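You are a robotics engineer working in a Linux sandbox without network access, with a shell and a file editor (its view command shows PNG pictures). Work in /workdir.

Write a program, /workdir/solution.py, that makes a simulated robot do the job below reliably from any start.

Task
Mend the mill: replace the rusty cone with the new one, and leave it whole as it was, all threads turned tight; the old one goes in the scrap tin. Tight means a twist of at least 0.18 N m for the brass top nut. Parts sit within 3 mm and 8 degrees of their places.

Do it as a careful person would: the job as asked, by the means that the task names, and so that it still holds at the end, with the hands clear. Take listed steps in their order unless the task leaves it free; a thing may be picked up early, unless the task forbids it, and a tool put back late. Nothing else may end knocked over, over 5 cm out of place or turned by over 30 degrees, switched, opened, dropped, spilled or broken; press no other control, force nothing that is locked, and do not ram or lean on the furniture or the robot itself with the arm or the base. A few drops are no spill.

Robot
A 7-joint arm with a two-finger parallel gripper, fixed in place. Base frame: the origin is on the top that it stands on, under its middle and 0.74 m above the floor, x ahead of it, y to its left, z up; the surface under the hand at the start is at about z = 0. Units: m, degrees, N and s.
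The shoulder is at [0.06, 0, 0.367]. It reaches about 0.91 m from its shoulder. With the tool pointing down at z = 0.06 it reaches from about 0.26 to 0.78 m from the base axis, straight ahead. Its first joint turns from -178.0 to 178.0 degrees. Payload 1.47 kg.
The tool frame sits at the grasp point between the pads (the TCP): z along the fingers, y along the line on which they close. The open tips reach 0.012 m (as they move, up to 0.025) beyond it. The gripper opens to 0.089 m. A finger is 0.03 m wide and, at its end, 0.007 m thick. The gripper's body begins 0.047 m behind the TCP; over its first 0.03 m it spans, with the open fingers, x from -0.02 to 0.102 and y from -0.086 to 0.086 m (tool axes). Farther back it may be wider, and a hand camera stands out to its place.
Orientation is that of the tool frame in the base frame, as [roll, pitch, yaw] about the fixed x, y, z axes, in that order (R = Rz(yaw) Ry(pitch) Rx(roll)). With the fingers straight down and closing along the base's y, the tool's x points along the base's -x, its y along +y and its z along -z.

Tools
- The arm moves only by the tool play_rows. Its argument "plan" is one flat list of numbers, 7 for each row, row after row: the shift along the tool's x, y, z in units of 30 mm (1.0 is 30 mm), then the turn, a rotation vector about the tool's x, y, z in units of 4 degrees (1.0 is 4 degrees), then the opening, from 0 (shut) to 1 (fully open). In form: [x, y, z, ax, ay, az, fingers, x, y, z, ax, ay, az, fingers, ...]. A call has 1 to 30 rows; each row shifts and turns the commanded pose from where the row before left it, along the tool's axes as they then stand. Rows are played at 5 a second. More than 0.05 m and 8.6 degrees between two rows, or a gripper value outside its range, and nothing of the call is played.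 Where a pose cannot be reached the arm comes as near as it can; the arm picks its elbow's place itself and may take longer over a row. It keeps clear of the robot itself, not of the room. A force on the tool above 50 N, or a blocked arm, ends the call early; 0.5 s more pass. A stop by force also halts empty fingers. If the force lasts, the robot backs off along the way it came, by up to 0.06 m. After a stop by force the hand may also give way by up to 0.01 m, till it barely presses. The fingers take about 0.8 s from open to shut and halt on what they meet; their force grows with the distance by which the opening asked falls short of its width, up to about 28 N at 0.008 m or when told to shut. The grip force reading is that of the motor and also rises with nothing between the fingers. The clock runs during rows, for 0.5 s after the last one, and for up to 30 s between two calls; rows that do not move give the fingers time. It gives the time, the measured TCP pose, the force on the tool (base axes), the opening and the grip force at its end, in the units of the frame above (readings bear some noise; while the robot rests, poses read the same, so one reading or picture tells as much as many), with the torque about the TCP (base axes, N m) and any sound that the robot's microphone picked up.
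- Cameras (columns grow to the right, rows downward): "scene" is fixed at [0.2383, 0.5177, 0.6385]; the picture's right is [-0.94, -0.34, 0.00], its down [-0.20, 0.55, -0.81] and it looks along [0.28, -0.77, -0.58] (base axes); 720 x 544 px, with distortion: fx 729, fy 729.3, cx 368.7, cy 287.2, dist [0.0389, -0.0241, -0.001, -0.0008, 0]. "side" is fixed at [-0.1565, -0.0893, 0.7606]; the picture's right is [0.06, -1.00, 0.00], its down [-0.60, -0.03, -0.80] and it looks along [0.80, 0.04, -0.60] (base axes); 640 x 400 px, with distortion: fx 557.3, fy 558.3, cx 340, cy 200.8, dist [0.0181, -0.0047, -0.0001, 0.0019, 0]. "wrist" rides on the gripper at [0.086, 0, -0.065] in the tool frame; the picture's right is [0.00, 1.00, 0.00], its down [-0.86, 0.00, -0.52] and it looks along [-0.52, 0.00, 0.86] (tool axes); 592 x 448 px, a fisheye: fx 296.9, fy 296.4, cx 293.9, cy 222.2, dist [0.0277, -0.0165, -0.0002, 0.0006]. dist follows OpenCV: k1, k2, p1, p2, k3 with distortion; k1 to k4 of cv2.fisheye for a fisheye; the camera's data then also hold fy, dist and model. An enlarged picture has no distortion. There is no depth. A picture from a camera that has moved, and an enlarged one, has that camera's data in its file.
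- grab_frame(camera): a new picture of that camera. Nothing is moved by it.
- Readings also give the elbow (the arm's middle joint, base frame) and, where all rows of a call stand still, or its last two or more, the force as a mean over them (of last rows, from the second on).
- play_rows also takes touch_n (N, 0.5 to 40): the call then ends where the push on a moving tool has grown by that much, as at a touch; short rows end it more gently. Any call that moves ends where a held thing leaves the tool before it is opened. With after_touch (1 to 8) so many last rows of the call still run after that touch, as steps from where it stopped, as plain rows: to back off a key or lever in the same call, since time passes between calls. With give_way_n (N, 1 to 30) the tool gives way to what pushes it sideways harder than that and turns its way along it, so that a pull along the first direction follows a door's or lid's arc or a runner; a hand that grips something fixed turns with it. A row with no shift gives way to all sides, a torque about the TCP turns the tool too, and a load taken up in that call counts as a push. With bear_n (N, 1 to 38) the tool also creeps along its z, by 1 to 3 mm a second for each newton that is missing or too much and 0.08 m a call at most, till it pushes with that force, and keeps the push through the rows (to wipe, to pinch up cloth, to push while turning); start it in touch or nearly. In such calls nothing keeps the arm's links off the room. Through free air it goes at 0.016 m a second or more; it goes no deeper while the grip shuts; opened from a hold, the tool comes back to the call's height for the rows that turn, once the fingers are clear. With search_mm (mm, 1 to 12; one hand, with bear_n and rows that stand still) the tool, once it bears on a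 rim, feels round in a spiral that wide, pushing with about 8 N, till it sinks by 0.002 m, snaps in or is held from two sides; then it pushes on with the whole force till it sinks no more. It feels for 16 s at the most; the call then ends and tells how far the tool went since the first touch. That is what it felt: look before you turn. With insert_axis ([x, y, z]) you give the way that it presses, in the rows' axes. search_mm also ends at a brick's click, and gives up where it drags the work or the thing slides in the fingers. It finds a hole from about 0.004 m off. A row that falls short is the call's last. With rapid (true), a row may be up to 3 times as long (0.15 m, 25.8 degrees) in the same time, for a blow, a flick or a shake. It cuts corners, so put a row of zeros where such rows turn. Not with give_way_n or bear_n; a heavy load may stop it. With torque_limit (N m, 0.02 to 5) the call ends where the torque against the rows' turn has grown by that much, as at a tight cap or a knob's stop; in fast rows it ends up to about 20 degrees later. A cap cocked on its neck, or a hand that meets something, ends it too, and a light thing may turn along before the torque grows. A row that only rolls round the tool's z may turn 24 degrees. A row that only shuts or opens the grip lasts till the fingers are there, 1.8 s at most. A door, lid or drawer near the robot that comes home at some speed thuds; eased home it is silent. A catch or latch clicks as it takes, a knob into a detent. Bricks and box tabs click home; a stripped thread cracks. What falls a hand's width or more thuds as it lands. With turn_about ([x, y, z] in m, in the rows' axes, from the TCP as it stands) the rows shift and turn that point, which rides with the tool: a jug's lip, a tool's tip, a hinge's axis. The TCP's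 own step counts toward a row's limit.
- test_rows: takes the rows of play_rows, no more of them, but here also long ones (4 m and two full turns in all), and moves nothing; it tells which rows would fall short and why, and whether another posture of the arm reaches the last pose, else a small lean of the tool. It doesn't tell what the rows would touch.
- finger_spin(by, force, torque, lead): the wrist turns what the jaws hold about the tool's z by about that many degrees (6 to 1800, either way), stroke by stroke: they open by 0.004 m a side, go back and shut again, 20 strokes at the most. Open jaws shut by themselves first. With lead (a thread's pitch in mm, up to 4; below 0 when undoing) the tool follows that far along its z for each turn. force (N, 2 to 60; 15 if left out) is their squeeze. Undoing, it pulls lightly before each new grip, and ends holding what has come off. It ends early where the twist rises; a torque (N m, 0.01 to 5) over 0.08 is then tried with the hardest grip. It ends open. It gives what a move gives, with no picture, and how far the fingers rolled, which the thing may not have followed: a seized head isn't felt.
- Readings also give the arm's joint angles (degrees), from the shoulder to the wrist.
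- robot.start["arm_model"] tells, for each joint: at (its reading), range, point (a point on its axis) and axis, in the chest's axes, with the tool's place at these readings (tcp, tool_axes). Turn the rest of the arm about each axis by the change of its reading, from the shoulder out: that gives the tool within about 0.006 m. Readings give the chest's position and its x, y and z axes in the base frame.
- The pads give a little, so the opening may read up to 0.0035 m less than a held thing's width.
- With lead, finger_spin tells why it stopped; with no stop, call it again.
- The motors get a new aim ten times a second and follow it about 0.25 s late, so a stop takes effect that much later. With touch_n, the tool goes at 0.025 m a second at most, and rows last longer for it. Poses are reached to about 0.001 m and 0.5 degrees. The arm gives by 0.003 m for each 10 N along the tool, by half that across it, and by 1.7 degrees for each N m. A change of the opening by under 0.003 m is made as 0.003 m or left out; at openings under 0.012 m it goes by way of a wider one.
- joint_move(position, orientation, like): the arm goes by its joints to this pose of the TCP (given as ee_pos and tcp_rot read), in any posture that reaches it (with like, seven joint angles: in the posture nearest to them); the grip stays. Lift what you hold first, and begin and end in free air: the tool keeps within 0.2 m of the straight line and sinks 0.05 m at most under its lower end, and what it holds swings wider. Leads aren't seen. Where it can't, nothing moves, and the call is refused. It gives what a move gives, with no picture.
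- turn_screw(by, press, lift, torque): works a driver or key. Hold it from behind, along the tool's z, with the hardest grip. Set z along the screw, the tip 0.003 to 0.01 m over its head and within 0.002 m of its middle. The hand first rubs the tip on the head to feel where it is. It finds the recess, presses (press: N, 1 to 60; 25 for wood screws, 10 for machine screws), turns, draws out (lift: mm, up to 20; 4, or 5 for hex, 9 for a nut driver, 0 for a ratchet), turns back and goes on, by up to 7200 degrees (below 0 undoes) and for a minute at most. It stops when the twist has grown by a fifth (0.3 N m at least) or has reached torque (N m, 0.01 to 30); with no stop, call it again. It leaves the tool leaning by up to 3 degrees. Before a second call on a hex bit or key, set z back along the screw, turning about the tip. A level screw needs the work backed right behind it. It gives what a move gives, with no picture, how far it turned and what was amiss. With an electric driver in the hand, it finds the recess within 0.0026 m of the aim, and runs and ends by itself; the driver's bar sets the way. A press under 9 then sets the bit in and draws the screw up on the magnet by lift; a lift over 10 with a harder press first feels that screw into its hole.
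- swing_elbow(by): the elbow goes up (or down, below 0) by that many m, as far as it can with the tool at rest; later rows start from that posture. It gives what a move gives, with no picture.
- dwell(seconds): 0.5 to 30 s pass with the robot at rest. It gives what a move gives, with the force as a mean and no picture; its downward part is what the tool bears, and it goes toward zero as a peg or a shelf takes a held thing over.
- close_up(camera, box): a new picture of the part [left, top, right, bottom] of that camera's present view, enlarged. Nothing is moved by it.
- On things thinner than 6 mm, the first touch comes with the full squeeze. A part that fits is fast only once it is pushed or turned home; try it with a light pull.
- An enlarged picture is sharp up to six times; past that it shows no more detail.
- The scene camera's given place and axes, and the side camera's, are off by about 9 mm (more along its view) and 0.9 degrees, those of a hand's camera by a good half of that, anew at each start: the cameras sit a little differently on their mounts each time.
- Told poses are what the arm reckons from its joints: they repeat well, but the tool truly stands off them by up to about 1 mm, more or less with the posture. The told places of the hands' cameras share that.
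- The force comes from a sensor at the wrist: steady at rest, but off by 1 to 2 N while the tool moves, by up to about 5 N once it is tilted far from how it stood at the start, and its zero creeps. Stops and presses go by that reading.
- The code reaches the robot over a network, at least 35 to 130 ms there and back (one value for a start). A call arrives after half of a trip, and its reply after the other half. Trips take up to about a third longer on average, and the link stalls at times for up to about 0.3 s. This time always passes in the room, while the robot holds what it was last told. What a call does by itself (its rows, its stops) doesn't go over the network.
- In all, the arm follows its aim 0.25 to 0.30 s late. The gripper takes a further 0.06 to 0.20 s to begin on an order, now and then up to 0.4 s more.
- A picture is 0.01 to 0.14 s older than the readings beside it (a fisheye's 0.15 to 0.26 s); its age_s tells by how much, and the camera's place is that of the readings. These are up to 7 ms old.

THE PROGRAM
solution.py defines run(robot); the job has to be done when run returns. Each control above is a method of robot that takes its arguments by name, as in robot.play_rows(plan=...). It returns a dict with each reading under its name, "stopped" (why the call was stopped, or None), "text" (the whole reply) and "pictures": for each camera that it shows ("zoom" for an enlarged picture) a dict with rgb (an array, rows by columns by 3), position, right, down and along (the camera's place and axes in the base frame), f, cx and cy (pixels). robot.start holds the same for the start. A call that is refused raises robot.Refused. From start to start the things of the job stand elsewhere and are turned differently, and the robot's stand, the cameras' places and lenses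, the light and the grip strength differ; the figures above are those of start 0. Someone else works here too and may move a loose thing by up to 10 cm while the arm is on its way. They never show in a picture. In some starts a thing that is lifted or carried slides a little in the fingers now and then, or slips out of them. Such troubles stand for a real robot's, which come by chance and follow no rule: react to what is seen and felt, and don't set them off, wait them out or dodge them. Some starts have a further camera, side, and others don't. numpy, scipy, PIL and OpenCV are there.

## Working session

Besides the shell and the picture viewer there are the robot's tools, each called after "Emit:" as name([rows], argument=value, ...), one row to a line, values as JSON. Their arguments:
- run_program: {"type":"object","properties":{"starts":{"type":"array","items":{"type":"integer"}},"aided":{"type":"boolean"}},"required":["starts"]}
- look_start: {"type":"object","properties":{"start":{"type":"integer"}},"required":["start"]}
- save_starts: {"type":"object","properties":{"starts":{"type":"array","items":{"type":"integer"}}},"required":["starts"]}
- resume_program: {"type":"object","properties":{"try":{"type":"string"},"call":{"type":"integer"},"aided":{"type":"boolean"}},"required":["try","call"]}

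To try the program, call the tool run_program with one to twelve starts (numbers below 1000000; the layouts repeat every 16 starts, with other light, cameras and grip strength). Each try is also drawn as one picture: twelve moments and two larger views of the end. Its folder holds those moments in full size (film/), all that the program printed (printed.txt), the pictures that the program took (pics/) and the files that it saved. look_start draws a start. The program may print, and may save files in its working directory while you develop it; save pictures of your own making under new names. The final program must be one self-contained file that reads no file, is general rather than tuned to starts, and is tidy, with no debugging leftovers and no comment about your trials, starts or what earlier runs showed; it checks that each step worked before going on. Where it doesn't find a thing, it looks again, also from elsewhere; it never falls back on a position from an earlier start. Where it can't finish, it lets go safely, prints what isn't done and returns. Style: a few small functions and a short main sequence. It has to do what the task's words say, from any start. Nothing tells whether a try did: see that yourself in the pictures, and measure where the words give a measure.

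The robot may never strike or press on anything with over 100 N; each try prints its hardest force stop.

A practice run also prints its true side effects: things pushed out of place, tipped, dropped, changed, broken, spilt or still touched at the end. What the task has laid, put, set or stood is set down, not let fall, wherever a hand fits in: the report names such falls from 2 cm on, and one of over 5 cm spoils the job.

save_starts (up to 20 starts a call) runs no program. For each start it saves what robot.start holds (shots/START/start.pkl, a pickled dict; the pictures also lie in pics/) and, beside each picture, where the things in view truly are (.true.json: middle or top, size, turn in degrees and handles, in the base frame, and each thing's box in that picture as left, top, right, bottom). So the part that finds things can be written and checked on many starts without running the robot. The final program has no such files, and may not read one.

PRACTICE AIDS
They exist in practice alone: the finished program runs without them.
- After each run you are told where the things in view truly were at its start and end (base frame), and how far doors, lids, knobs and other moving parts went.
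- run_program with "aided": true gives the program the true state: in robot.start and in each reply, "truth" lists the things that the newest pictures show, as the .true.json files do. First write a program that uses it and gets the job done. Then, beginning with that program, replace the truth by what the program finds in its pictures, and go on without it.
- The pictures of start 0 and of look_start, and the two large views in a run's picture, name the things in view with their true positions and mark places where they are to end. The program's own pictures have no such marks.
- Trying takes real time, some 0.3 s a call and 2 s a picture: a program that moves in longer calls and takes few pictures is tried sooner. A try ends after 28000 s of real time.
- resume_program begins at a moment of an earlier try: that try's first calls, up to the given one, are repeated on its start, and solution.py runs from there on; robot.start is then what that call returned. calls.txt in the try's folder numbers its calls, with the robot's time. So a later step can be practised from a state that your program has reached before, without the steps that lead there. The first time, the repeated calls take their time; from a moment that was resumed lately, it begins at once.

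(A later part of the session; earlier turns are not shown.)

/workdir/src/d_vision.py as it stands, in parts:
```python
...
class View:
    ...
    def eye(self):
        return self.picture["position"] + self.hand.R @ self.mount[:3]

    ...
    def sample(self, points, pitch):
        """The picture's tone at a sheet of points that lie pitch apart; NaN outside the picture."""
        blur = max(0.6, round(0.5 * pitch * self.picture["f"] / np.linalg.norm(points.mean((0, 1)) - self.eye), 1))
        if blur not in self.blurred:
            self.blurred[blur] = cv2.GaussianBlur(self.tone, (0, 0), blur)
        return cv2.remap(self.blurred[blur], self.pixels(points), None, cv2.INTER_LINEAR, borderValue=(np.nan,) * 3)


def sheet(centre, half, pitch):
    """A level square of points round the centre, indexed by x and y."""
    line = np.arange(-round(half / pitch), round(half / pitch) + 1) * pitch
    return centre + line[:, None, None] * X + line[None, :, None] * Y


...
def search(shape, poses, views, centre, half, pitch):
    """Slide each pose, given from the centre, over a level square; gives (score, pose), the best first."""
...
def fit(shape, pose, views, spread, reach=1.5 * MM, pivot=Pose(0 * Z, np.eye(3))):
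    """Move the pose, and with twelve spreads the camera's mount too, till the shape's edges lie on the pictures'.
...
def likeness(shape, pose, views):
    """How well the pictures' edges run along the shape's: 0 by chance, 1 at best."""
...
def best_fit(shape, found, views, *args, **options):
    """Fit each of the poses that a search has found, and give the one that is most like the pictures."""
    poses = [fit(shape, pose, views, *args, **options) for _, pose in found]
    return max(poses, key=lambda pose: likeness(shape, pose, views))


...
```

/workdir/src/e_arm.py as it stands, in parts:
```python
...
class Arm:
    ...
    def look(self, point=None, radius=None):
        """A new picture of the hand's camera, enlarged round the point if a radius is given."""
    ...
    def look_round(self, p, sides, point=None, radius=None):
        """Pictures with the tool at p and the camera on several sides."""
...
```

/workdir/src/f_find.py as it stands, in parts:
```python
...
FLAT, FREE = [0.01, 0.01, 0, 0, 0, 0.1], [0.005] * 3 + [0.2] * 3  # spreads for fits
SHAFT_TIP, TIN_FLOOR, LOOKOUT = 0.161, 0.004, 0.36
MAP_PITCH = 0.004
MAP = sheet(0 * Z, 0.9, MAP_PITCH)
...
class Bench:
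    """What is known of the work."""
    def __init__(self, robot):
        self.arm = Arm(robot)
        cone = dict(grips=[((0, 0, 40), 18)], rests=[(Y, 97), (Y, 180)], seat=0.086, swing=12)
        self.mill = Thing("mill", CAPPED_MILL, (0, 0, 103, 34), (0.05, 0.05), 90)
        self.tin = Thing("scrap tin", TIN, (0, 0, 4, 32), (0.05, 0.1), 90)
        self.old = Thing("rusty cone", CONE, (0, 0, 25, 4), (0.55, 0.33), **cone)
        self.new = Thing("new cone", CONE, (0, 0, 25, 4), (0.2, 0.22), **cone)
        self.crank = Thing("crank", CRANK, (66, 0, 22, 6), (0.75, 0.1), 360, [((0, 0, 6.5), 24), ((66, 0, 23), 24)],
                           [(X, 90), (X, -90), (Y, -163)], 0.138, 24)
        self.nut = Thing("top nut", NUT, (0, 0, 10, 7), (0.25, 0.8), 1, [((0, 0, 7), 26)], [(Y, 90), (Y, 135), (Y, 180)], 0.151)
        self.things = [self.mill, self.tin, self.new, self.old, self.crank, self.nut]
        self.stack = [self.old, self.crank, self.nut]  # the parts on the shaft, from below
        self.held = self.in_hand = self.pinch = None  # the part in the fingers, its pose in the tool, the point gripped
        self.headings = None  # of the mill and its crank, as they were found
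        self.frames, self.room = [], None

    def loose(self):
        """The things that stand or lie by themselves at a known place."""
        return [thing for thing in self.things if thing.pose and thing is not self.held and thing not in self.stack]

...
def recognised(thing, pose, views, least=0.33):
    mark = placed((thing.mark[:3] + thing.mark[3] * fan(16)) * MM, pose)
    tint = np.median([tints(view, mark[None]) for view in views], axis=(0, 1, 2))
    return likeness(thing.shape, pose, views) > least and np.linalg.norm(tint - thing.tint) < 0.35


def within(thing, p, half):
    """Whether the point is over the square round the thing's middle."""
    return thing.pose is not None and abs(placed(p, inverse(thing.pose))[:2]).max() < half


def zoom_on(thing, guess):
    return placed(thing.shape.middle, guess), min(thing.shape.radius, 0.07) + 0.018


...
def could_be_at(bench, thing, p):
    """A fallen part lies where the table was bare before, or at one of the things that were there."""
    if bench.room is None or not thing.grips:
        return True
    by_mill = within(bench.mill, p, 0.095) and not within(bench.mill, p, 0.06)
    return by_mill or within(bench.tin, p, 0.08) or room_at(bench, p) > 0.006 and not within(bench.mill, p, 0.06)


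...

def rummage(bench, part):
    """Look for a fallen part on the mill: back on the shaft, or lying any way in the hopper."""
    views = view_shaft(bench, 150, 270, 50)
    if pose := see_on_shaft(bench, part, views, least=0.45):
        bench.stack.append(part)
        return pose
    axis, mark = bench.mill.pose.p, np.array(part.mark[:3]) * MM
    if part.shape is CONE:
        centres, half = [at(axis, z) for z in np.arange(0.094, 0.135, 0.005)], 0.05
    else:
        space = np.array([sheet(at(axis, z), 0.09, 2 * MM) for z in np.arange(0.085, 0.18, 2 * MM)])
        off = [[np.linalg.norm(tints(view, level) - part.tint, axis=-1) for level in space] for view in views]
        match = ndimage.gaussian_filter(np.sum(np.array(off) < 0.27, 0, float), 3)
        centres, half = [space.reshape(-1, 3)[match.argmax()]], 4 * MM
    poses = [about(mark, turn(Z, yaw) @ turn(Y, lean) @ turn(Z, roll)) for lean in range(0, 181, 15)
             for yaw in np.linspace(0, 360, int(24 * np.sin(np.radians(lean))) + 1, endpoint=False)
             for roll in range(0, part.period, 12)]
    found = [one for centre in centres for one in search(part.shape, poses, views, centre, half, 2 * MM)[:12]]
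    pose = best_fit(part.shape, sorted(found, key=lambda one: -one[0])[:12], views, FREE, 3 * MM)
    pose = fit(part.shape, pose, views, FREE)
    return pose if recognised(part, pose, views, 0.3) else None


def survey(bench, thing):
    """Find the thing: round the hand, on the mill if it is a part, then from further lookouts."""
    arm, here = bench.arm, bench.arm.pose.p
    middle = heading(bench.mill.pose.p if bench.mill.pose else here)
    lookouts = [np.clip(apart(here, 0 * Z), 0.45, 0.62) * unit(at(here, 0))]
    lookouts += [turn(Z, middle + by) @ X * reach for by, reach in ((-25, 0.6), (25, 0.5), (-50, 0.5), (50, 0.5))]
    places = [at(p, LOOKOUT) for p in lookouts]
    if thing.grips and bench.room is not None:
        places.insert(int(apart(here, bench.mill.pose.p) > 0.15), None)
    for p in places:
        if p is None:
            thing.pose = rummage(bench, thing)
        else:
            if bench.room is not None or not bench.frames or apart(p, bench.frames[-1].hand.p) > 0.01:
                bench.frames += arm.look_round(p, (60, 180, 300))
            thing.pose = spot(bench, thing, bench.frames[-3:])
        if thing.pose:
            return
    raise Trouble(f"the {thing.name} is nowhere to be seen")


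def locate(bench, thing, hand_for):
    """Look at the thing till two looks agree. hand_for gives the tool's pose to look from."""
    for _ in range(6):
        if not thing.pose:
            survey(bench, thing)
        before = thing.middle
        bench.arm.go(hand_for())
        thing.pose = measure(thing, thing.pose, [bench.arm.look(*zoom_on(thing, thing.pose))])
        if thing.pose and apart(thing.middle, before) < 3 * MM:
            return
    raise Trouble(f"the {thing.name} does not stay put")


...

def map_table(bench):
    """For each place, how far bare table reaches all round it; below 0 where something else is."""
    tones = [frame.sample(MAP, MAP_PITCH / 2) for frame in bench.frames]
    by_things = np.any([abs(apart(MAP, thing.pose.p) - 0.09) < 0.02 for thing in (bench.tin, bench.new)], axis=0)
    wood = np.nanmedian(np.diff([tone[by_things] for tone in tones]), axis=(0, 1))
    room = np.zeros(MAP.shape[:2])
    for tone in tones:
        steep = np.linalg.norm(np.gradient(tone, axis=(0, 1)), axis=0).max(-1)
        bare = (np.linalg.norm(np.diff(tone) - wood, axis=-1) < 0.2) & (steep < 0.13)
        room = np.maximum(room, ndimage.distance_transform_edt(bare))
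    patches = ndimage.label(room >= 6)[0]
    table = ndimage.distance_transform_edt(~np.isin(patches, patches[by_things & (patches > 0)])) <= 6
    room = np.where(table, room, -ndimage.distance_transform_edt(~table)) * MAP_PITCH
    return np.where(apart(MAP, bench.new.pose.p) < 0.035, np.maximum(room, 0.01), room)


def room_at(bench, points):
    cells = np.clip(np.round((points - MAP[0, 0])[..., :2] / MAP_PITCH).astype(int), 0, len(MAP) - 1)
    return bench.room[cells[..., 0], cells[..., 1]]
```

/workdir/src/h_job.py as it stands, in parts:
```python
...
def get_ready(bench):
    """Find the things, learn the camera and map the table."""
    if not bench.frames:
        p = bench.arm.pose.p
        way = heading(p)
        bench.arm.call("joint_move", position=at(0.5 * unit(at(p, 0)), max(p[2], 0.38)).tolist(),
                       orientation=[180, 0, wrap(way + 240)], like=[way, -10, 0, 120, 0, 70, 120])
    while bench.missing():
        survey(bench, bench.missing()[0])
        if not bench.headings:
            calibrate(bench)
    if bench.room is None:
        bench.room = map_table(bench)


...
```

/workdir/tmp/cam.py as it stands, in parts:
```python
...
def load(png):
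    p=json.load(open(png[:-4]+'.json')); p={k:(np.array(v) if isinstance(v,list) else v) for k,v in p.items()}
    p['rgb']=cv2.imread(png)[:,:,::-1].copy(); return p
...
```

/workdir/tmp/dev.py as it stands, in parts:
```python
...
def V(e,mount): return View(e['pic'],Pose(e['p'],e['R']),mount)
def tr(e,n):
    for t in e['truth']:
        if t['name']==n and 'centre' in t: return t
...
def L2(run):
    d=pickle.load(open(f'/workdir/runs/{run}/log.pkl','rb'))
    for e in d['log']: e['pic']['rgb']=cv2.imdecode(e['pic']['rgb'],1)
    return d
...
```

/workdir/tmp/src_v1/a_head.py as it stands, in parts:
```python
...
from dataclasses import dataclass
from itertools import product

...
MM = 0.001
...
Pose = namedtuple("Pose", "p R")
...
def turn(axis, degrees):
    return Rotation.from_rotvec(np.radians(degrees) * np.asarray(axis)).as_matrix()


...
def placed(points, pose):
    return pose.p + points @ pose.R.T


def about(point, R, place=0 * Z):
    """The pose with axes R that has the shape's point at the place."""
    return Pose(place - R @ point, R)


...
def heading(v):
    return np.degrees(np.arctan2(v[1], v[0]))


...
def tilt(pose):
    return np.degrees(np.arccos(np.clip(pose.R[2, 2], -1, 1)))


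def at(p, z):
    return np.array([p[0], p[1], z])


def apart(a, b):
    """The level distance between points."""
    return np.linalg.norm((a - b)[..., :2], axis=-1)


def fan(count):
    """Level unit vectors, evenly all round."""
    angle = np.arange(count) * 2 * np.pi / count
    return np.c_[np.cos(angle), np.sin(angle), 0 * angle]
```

View /workdir/tmp/a.png

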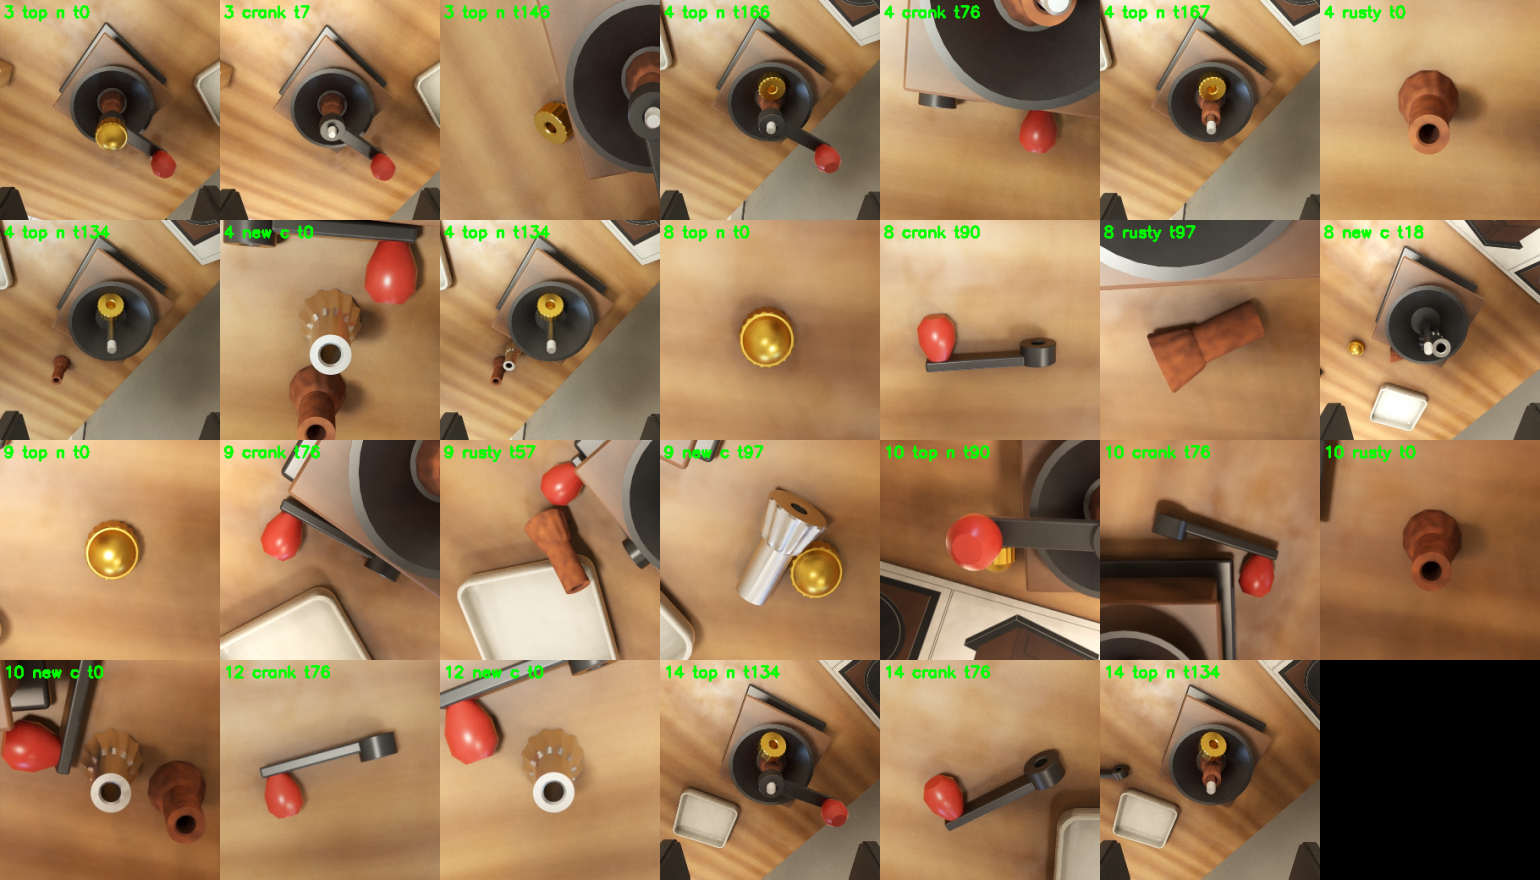

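```bash
cd /workdir
python3 - <<'EOF'
def sub(f,a,b,n=1):
    s=open(f).read(); assert s.count(a)>=1,(f,a); open(f,'w').write(s.replace(a,b,n))
def cut(f,a,b,new):
    s=open(f).read(); i=s.index(a); j=s.index(b,i+1) if b else len(s); open(f,'w').write(s[:i]+new+s[j:])
D,E,F,G,H=['src/'+x for x in ('d_vision.py','e_arm.py','f_find.py','g_grasp.py','h_job.py')]
sub(F,"[(X, 90), (X, -90), (Y, -163)]","[(X, 80), (X, -80), (Y, -163)]")
sub(F,"[(Y, 90), (Y, 135), (Y, 180)]","[(Y, 90), (Y, 146), (Y, 180)]")
cut(F,'def zoom_on','def rummage','''def zoom_on(thing, middle):
    return middle, min(thing.shape.radius, 0.07) + 0.018


def measure(thing, centre, poses, views, least):
    """Fit the thing near the centre, in one of the poses given from there; None if it isn't there."""
    shape, pitch = thing.shape, np.clip(thing.shape.radius / 40, MM, 2 * MM)
    found = search(shape, poses, views, centre, 0.018, pitch)[:3 * len(views)]
    pose = best_fit(shape, found, views, FLAT, 1.5 * pitch)
    if len(views) > 1 and tilt(pose) > 15:
        pose = fit(shape, best_fit(shape, found, views, FREE, 3 * MM), views, FREE)
    return pose if recognised(thing, pose, views, least) else None


def resting_poses(thing, fallen, step):
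    poses = []
    for axis, degrees in [(Z, 0), *(thing.rests if fallen else ())]:
        for yaw in range(0, 360 if degrees % 180 else thing.period, step):
            p, R = about(thing.shape.middle, turn(Z, yaw) @ turn(axis, degrees))
            poses.append(Pose(at(p, -(thing.shape.points @ R[2]).min() if degrees else 0), R))
    return poses


def likely_places(bench, thing, frames):
    """Where the whole pictures seem to show the thing, the likeliest first.

    A fallen part lies where the table was bare before and is not bare now, or else by the mill or the tin.
    """
    shape, fallen = thing.shape, bool(thing.grips) and bench.room is not None
    pitch, poses = np.clip(shape.radius / 20, 1.5 * MM, 3 * MM), resting_poses(thing, fallen, 10)
    tiles = sheet(at(frames[0].hand.p, 0), 0.2, 0.2).reshape(-1, 3)
    found = [one for tile, frame in product(tiles, frames) for one in search(shape, poses, [frame], tile, 0.1, pitch)]
    if fallen:
        covered = (bareness(frames, bench.wood) < 1) & (bench.room > 0.003)
        found = [(score + 0.4 * on_map(covered, placed(shape.points[::9], pose)).mean(), pose) for score, pose in found]
    taken = [placed(other.shape.points, other.pose) for other in bench.loose() if other.grips and thing.grips]
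    for score, pose in sorted(found, key=lambda one: -one[0]):
        p = placed(shape.middle, pose)
        there = on_map(bench.room, p) > 0.006 or within(bench.mill, p, 0.095) or within(bench.tin, p, 0.08) if fallen else True
        if score > 0.42 and there and not within(bench.mill, p, 0.06) and all(apart(q, p).min() > 0.008 for q in taken):
            taken.append(p + 0.012 * fan(8) * np.array([[0], [1], [1], [1], [1], [1], [1], [1]]))
            yield p


def spot(bench, thing, frames):
    """Examine the likeliest places, from two sides once the camera is known."""
    arm, poses = bench.arm, resting_poses(thing, bench.room is not None, 6)
    for p in islice(likely_places(bench, thing, frames), 3):
        toward = heading(p - arm.aim.p) - heading(arm.aim.p)
        sides = np.clip((toward + np.array([-55, 55])) % 360, 25, 335)[:1 + bool(bench.headings)]
        views = arm.look_round(arm.aim.p, sides, *zoom_on(thing, p))
        if pose := measure(thing, at(p, within(bench.tin, p, 0.045) * TIN_FLOOR), poses, views, 0.45):
            return pose
    return None


''')
sub(F,'''        thing.pose = measure(thing, thing.pose, [bench.arm.look(*zoom_on(thing, thing.pose))])''','''        poses = [about(thing.shape.middle, turn(Z, yaw) @ thing.pose.R) for yaw in (0, -4, 4, -8, 8)]
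        thing.pose = measure(thing, before, poses, [bench.arm.look(*zoom_on(thing, before))], 0.33)''')
cut(F,'def map_table',None,'''def bareness(frames, wood):
    """For each cell of the map, how many cells far the pictures show bare wood all round it."""
    room = np.zeros(MAP.shape[:2])
    for frame in frames:
        tone = frame.sample(MAP, MAP_PITCH / 2)
        steep = np.linalg.norm(np.gradient(tone, axis=(0, 1)), axis=0).max(-1)
        bare = (np.linalg.norm(np.diff(tone) - wood, axis=-1) < 0.2) & (steep < 0.13)
        room = np.maximum(room, ndimage.distance_transform_edt(bare))
    return room


def map_table(bench):
    """Note for each place how far bare table reaches all round it; below 0 where something else is."""
    by_things = np.any([abs(apart(MAP, thing.pose.p) - 0.09) < 0.02 for thing in (bench.tin, bench.new)], axis=0)
    bench.wood = np.nanmedian(np.diff([frame.sample(MAP, MAP_PITCH / 2)[by_things] for frame in bench.frames]), axis=(0, 1))
    room = bareness(bench.frames, bench.wood)
    patches = ndimage.label(room >= 6)[0]
    table = ndimage.distance_transform_edt(~np.isin(patches, patches[by_things & (patches > 0)])) <= 6
    room = np.where(table, room, -ndimage.distance_transform_edt(~table)) * MAP_PITCH
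    bench.room = np.where(apart(MAP, bench.new.pose.p) < 0.035, np.maximum(room, 0.01), room)


def on_map(values, points):
    cells = np.clip(np.round((points - MAP[0, 0])[..., :2] / MAP_PITCH).astype(int), 0, len(MAP) - 1)
    return values[cells[..., 0], cells[..., 1]]


''')
sub(F,"self.frames, self.room = [], None","self.frames, self.room, self.wood = [], None, None")
sub(F,'''                bench.frames += arm.look_round(p, (60, 180, 300))''','''                bench.frames = bench.frames[-9:] + arm.look_round(p, (60, 180, 300))''')
sub(H,"bench.room = map_table(bench)","map_table(bench)")
s=open(G).read().replace("room_at(bench, ","on_map(bench.room, "); open(G,'w').write(s)
sub('src/a_head.py',"import product","import islice, product")
EOF
cat > tmp/t_fall.py <<'EOF'
exec(open('/workdir/tmp/dev.py').read())
from multiprocessing import Pool
class A: pass
def bench_of(d,st):
    old=Arm.__init__; Arm.__init__=lambda s,r:None; b=Bench(None); Arm.__init__=old
    for t in b.things: t.pose=st['poses'][t.name] and Pose(*st['poses'][t.name])
    b.stack=[t for n in st['stack'] for t in b.things if t.name==n]; b.headings=st['headings']
    b.frames=[V(e,d['mount']) for e in d['log'][1:d['states']['samples'][0]['frames'][0]] if e['pic'].get('model')=='fisheye'][:9]
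    new=b.new.pose; b.new.pose=Pose(np.array([t for t in (tr(e,'new cone') for e in d['log']) if t][0]['centre']),np.eye(3)); map_table(b); b.new.pose=new
    return b
def samples():
    for run in sorted(glob.glob('/workdir/runs/016*')):
        d=pickle.load(open(run+'/log.pkl','rb'))
        for i,s in enumerate(d['states']['samples']):
            if s['zooms']: yield os.path.basename(run),i,s['truth']['centre'][2]>.07
def res(th,pose,vs,t):
    if pose is None: return 'None'
    return f"like {likeness(th.shape,pose,vs):.2f} err {((placed(th.shape.middle,pose)-t['centre'])*1000).round()} t{tilt(pose):.0f}"
def one(a):
    d=L2(a[0]); s=d['states']['samples'][a[1]]; b=bench_of(d,s['state']); th=[t for t in b.things if t.name==s['part']][0]; t=s['truth']; c=np.array(t['centre'])
    t0=time.time(); P=list(islice(likely_places(b,th,[V(d['log'][k],d['mount']) for k in s['frames']]),12))
    r=[i+1 for i,p in enumerate(P) if apart(p,c)<.016]; out=f"{a[0][9:]} {th.name} t{t['tilt']} rank {r[:1]} {time.time()-t0:.0f}s"
    for zz in (s['zooms'][:2],s['zooms'][2::2]):
        if zz:
            vs=[V(d['log'][k],d['mount']) for k in zz]
            out+=' | '+res(th,measure(th,at(P[r[0]-1] if r else c,0),resting_poses(th,True,6),vs,0.1),vs,t)
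    return out
if __name__=='__main__':
    print('\n'.join(Pool(8).map(one,[a for a in samples() if not a[2]],1)))
EOF
nproc; python3 tmp/t_fall.py
```

```text
2
10 top nut t90 rank [1] 51s | None
10 crank t76 rank [1] 82s | like 0.69 err [-1.  0. -3.] t76
10 rusty cone t0 rank [2] 35s | like 0.73 err [-0.  0. -0.] t0 | like 0.76 err [-0. -0.  0.] t0
10 new cone t0 rank [1] 36s | like 0.56 err [-1.  0. -0.] t0 | like 0.58 err [-1. -0.  0.] t0
12 crank t76 rank [1] 79s | like 0.73 err [ 1.  1. -3.] t77 | like 0.77 err [ 2.  1. -2.] t78
12 new cone t0 rank [1] 37s | like 0.69 err [ 2.  1. -0.] t0 | like 0.63 err [1. 1. 0.] t0
14 crank t76 rank [1] 77s | like 0.65 err [-2.  1. -5.] t78 | like 0.75 err [-1. -0. -1.] t78
3 top nut t146 rank [1] 55s | like 0.44 err [-0.  1. -0.] t154
4 crank t76 rank [1] 79s | like 0.67 err [-0.  2. -3.] t78 | like 0.59 err [-0.  2.  0.] t78
4 rusty cone t0 rank [1] 35s | like 0.64 err [ 0.  3. -0.] t0 | like 0.76 err [0. 2. 0.] t0
4 new cone t0 rank [3] 33s | like 0.48 err [-0.  1.  0.] t0 | like 0.59 err [0. 1. 0.] t0
8 top nut t0 rank [1] 50s | like 0.89 err [-1.  2. -0.] t0 | like 0.87 err [-1.  1. -0.] t0
8 crank t90 rank [1] 73s | like 0.75 err [-1.  1. -3.] t90 | like 0.70 err [1. 1. 1.] t77
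8 rusty cone t97 rank [5] 31s | like 0.72 err [-0.  1. -3.] t97 | like 0.64 err [-1.  1. -0.] t97
9 top nut t0 rank [1] 45s | like 0.74 err [-2. -0. -0.] t0 | like 0.85 err [-0.  1. -0.] t0
9 crank t76 rank [1] 46s | like 0.38 err [-4. -4.  7.] t75 | like 0.60 err [-1.  2. -3.] t78
9 rusty cone t57 rank [4] 30s | like 0.28 err [ -4.   4. -13.] t92
9 new cone t97 rank [2] 27s | like 0.51 err [-1. -1. -4.] t96 | like 0.59 err [-1.  1. -5.] t97
```

```bash
cd /workdir && wc -l src/*.py && cat build.py && cat tmp/foot.py && cat tmp/k.sh
```

```text
   71 src/a_head.py
   57 src/b_shape.py
   14 src/c_models.py
  144 src/d_vision.py
  137 src/e_arm.py
  255 src/f_find.py
  204 src/g_grasp.py
  202 src/h_job.py
 1084 total
import glob,sys
s=''.join(open(f).read() for f in sorted(glob.glob('/workdir/src/[a-z]_*.py')))
for f in sys.argv[1:]: s+=open(f).read()
open('/workdir/solution.py','w').write(s); compile(s,'s','exec'); print(len(s.splitlines()),'lines')


# ================================================================ DEV HARNESS (not part of the final program)
import pickle, time, traceback
np.set_printoptions(precision=1, suppress=True, linewidth=200)
_F = open('trace.txt', 'w'); _LOG = []; _TRUTH = {}; _N = [0, 0.0]
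_NAMES = {'mill': 'pimento mill', 'crank': 'mill crank', 'top nut': 'brass top nut'}
def _t(*a): print(*a, file=_F, flush=True)
def _true(name):
    t = _TRUTH.get(_NAMES.get(name, name))
    return t and f"true {np.array(t['centre'])*1000} y{t['yaw']} t{t['tilt']}"
def _d(thing, pose):
    if pose is None: return 'None'
    return f"{placed(thing.shape.middle, pose)*1000} y{heading(pose.R[:,0]):.1f} t{tilt(pose):.1f}"
class _Robot:
    def __init__(s, robot): s._r = robot; s.start = robot.start; s.Refused = robot.Refused; s.last = robot.start
    def __getattr__(s, name):
        def f(**kw):
            _N[0] += 1
            try: r = getattr(s._r, name)(**kw)
            except s.Refused as e:
                _t(_N[0], name, 'REFUSED', e); raise
            for t in r.get('truth', []):
                if 'centre' in t: _TRUTH[t['name']] = t
            if 'ee_pos' in r:
                s.last = r; R = Rotation.from_euler('xyz', r['tcp_rot'], degrees=True).as_matrix()
                _t(_N[0], f"{r['clock']:.0f}s", name[:6], *[f'{k}={v}' for k, v in kw.items() if k not in ('plan', 'position', 'orientation', 'like')], np.array(r['ee_pos'])*1000,
                   f"y{heading(R[:,1])-90:.0f} l{-np.degrees(np.arcsin(R[2,0])):.0f}", 'F', np.array(r['contact_force']), 'w%.1f' % (r['grip_width']*1000), 'j', np.array(r['joint angles']).round().astype(int), r.get('fingers rolled', ''), (r['stopped'] or '').replace('; the commanded pose is now the measured one', ''))
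            else:
                R = Rotation.from_euler('xyz', s.last['tcp_rot'], degrees=True).as_matrix()
                pic = dict(list(r['pictures'].values())[0]); pic['rgb'] = cv2.imencode('.jpg', pic['rgb'], [1, 97])[1]
                _LOG.append(dict(tag=str(_N[0]), pic=pic, p=np.array(s.last['ee_pos']), R=R, truth=r.get('truth', [])))
                _t(_N[0], 'pic', len(_LOG) - 1, name)
            return r
        return f
def _wrap(name, show):
    g = globals()[name]
    def f(*a, **k):
        r = g(*a, **k); _t('   ', name, show(r, *a, **k)); return r
    globals()[name] = f
def _step(name):
    g = globals()[name]
    def f(b, *a, **k):
        _t('==', name, *[x.name for x in a if isinstance(x, Thing)]); _STATES[_N[0]] = _state(b); return g(b, *a, **k)
    globals()[name] = f
_STATES = {}
def _state(b):
    return dict(mount=b.arm.mount.copy(), poses={t.name: t.pose and tuple(t.pose) for t in b.things}, stack=[t.name for t in b.stack], held=b.held and b.held.name,
                in_hand=b.in_hand and tuple(b.in_hand), pinch=b.pinch, headings=b.headings, opening=b.arm.opening)
def _err(th, pose):
    t = _TRUTH.get(_NAMES.get(th.name, th.name))
    if not t or pose is None: return ''
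    return f"err {(placed(th.shape.middle, pose) - t['centre'])*1000} y{t['yaw']:.0f} t{t['tilt']}"
_LK = [0]
_lk = likeness
def likeness(*a):
    _LK[0] = _lk(*a); return _LK[0]
_wrap('recognised', lambda r, th, pose, vs, *a: f"{th.name} {r} like {_lk(th.shape, pose, vs):.2f} tint {(np.median([tints(v, placed((th.mark[:3] + th.mark[3] * fan(16)) * MM, pose)[None]) for v in vs], axis=(0,1,2))*100).round().astype(int)} {_d(th, pose)} {_err(th, pose)}")
_wrap('see_on_shaft', lambda r, b, th, vs, **k: f"{th.name} like {_LK[0]:.2f} dz{r and round((r.p[2]-th.seat)*1000,1)} {_d(th, r)} {_err(th, r)}")
_wrap('see_held', lambda r, b: f"{b.held.name} {r} like {_LK[0]:.2f} {b.in_hand.p*1000} lean {lean_in(b.in_hand):.1f} {_err(b.held, chain(b.arm.pose, b.in_hand))}")
_wrap('calibrate', lambda r, b: f"{b.arm.mount*1000} crank {b.headings[1]:.1f}")
for _n in 'put_aside scrap put_on tighten back_off set_down fetch rummage survey clear_mill check_tin'.split(): _step(_n)
_run = run
def run(robot):
    _B = []
    init = Bench.__init__
    def keep(s, r):
        init(s, r); _B.append(s)
        if 'RESUME' in globals(): RESUME(s)
    Bench.__init__ = keep
    Trouble.__init__ = lambda s, m: (_t('!! TROUBLE', m), Exception.__init__(s, m))[1]
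    t0 = time.process_time()
    try: _run(_Robot(robot))
    except Exception: _t(traceback.format_exc()); print(traceback.format_exc()[-600:])
    finally:
        _t('cpu', time.process_time() - t0)
        pickle.dump(dict(log=_LOG, states=_STATES, room=_B[0].room, mount=_B[0].arm.mount), open('log.pkl', 'wb'))
#!/bin/bash
# key lines of a trace: k.sh run pattern [from] [to]
grep -nE "$2" /workdir/runs/$1/trace.txt | sed -E 's/ +/ /g; s/recognised/R/; s/\[ /[/g' | cut -c1-${5:-150} | sed -n "${3:-1},${4:-40}p"
```

```bash
cd /workdir && cat src/a_head.py src/b_shape.py src/c_models.py
```

```text
"""Mend the mill: take off nut, crank and rusty cone, fit the new cone, and put it together again."""
from collections import namedtuple
from dataclasses import dataclass
from itertools import islice, product

import cv2
import numpy as np
from scipy import ndimage
from scipy.spatial.transform import Rotation

MM = 0.001
X, Y, Z = np.eye(3)
Pose = namedtuple("Pose", "p R")


class Trouble(Exception):
    """A step did not work out."""


def turn(axis, degrees):
    return Rotation.from_rotvec(np.radians(degrees) * np.asarray(axis)).as_matrix()


def chain(a, b):
    return Pose(a.p + a.R @ b.p, a.R @ b.R)


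def inverse(pose):
    return Pose(-pose.p @ pose.R, pose.R.T)


def placed(points, pose):
    return pose.p + points @ pose.R.T


def about(point, R, place=0 * Z):
    """The pose with axes R that has the shape's point at the place."""
    return Pose(place - R @ point, R)


def unit(v):
    return v / (np.linalg.norm(v, axis=-1, keepdims=True) + 1e-12)


def heading(v):
    return np.degrees(np.arctan2(v[1], v[0]))


def wrap(degrees):
    return (degrees + 180) % 360 - 180


def tilt(pose):
    return np.degrees(np.arccos(np.clip(pose.R[2, 2], -1, 1)))


def at(p, z):
    return np.array([p[0], p[1], z])


def apart(a, b):
    """The level distance between points."""
    return np.linalg.norm((a - b)[..., :2], axis=-1)


def fan(count):
    """Level unit vectors, evenly all round."""
    angle = np.arange(count) * 2 * np.pi / count
    return np.c_[np.cos(angle), np.sin(angle), 0 * angle]


# ---------------------------------------------------------------- shapes of the things

class Shape:
    """Turned solids (x of the axis, [(r, z), ...]) and boxes (low, high), all in mm."""

    def __init__(self, turned=(), boxes=(), step=1.0):
        self.boxes = np.reshape(boxes, (-1, 2, 3)) * MM
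        self.sections, creases, skin = [], [], [np.zeros((0, 6))]
        for x, profile in turned:
            profile = np.array(profile, float)
            section = cv2.fillPoly(np.zeros((900, 300), np.uint8), [np.int32(profile * 5)], 1)
            self.sections.append((x * MM, cv2.erode(section, np.ones((3, 3), np.uint8))))
            sides, rings = np.diff(profile, axis=0), []
            for (r, z), a, b in zip(profile[1:], unit(sides), unit(sides[1:])):
                if a @ b < 0.77:
                    out = fan(int(2 * np.pi * r / step))
                    creases.append(np.c_[x * X + r * out + z * Z, np.cross(Z, out)])
                else:
                    rings += [((r, z), unit(way)) for way in np.linspace(a, b, 6)[1:-1]]
            for start, side in zip(profile, sides):
                count = int(np.linalg.norm(side) / step) + 1
                rings += [(start + (k + 0.5) * side / count, unit(side)) for k in range(count)]
            skin += [np.c_[x * X + r * fan(90) + z * Z, dz * fan(90) - dr * Z] for (r, z), (dr, dz) in rings]
        for low, high in self.boxes / MM:
            for axis, way in enumerate(np.eye(3)):
                along = np.arange(step / 2, (high - low)[axis], step)[:, None]
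                for corner in np.ndindex(2, 2):
                    start = np.where(np.insert(corner, axis, 0), high, low)
                    creases.append(np.c_[start + along * way, along * 0 + way])
        self.creases, self.skin = (np.vstack(a) * [MM, MM, MM, 1, 1, 1] for a in (creases, skin))
        lids = [np.mgrid[low[0]:high[0]:0.006, low[1]:high[1]:0.006, high[2]:1].reshape(3, -1).T for low, high in self.boxes]
        self.points = np.vstack([self.creases[::2, :3], self.skin[::7, :3], *lids])
        self.middle = (self.points.min(0) + self.points.max(0)) / 2
        self.radius = np.linalg.norm(self.points - self.middle, axis=1).max()

    def holds(self, p):
        """Which of the points (in the shape's own axes) lie inside it."""
        inside = np.zeros(p.shape[:-1], bool)
        for x, section in self.sections:
            r, z = np.hypot(p[..., 0] - x, p[..., 1]) * 5000, p[..., 2] * 5000
            inside |= (z > 0) & (section[np.clip(z, 0, 899).astype(int), np.minimum(r, 299).astype(int)] > 0)
        for low, high in self.boxes:
            inside |= np.all((p > low + 0.2 * MM) & (p < high - 0.2 * MM), -1)
        return inside

    def edges(self, pose, eye, most=1500):
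        """Points on the edges that show from the eye, and the normals across them."""
        eye = (eye - pose.p) @ pose.R
        rim = self.skin[abs(np.sum(unit(eye - self.skin[:, :3]) * self.skin[:, 3:], 1)) < 0.035]
        p = np.vstack([self.creases[:, :3], rim[:, :3]])
        ray = unit(eye - p)
        normal = np.vstack([unit(np.cross(ray[:len(self.creases)], self.creases[:, 3:])), rim[:, 3:]])
        p, ray, normal = (a[np.random.default_rng(0).permutation(len(p))[:most]] for a in (p, ray, normal))
        seen = ~self.holds(p[:, None] + ray[:, None] * np.linspace(1, 10, 32)[:, None] ** 2 * MM).any(1)
        return placed(p[seen], pose), normal[seen] @ pose.R.T


NUT_SECTION = [(0, 13), (4, 13), (4, 0), (13, 0), (13, 11.7), (11.8, 12), (10, 17), (4, 20.9), (0, 21.2)]
HOPPER = [(0, 80), (20, 80), (46, 108), (46, 110), (42, 110), (18, 86), (0, 86)]
CASE = [((-60, -60, 0), (60, 60, 8)), ((-48, -48, 8), (48, 48, 75)), ((-52.7, -52.7, 75), (52.7, 52.7, 80))]
NUT = Shape([(0, NUT_SECTION)])
CONE = Shape([(0, [(4.5, 26), (4.5, 0), (15.3, 0), (11, 19.5), (9, 21.5), (9, 52), (5.5, 52), (4.5, 51), (4.5, 26)])])
CRANK = Shape([(0, [(4.5, 6), (4.5, 0), (12, 0), (12, 13), (5.5, 13), (4.5, 12), (4.5, 6)]),
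               (66, [(0, 7), (7, 7), (11.8, 19), (11.6, 27.5), (7, 34), (0, 34)])],
              [((10, -7, 1), (74, 7, 7))])
MILL = Shape([(0, HOPPER), (0, [(0, 86), (4, 86), (4, 160), (3, 161), (0, 161)])], CASE, step=2)
CAPPED_MILL = Shape([(0, HOPPER), (0, np.add(NUT_SECTION, (0, 151)))], CASE, step=2)
TIN = Shape(boxes=[((-42, -49.7, 21.5), (42, -46.7, 22)), ((-42, 46.7, 21.5), (42, 49.7, 22)),
                   ((-49.7, -42, 21.5), (-46.7, 42, 22)), ((46.7, -42, 21.5), (49.7, 42, 22))], step=2)  # its rim
```

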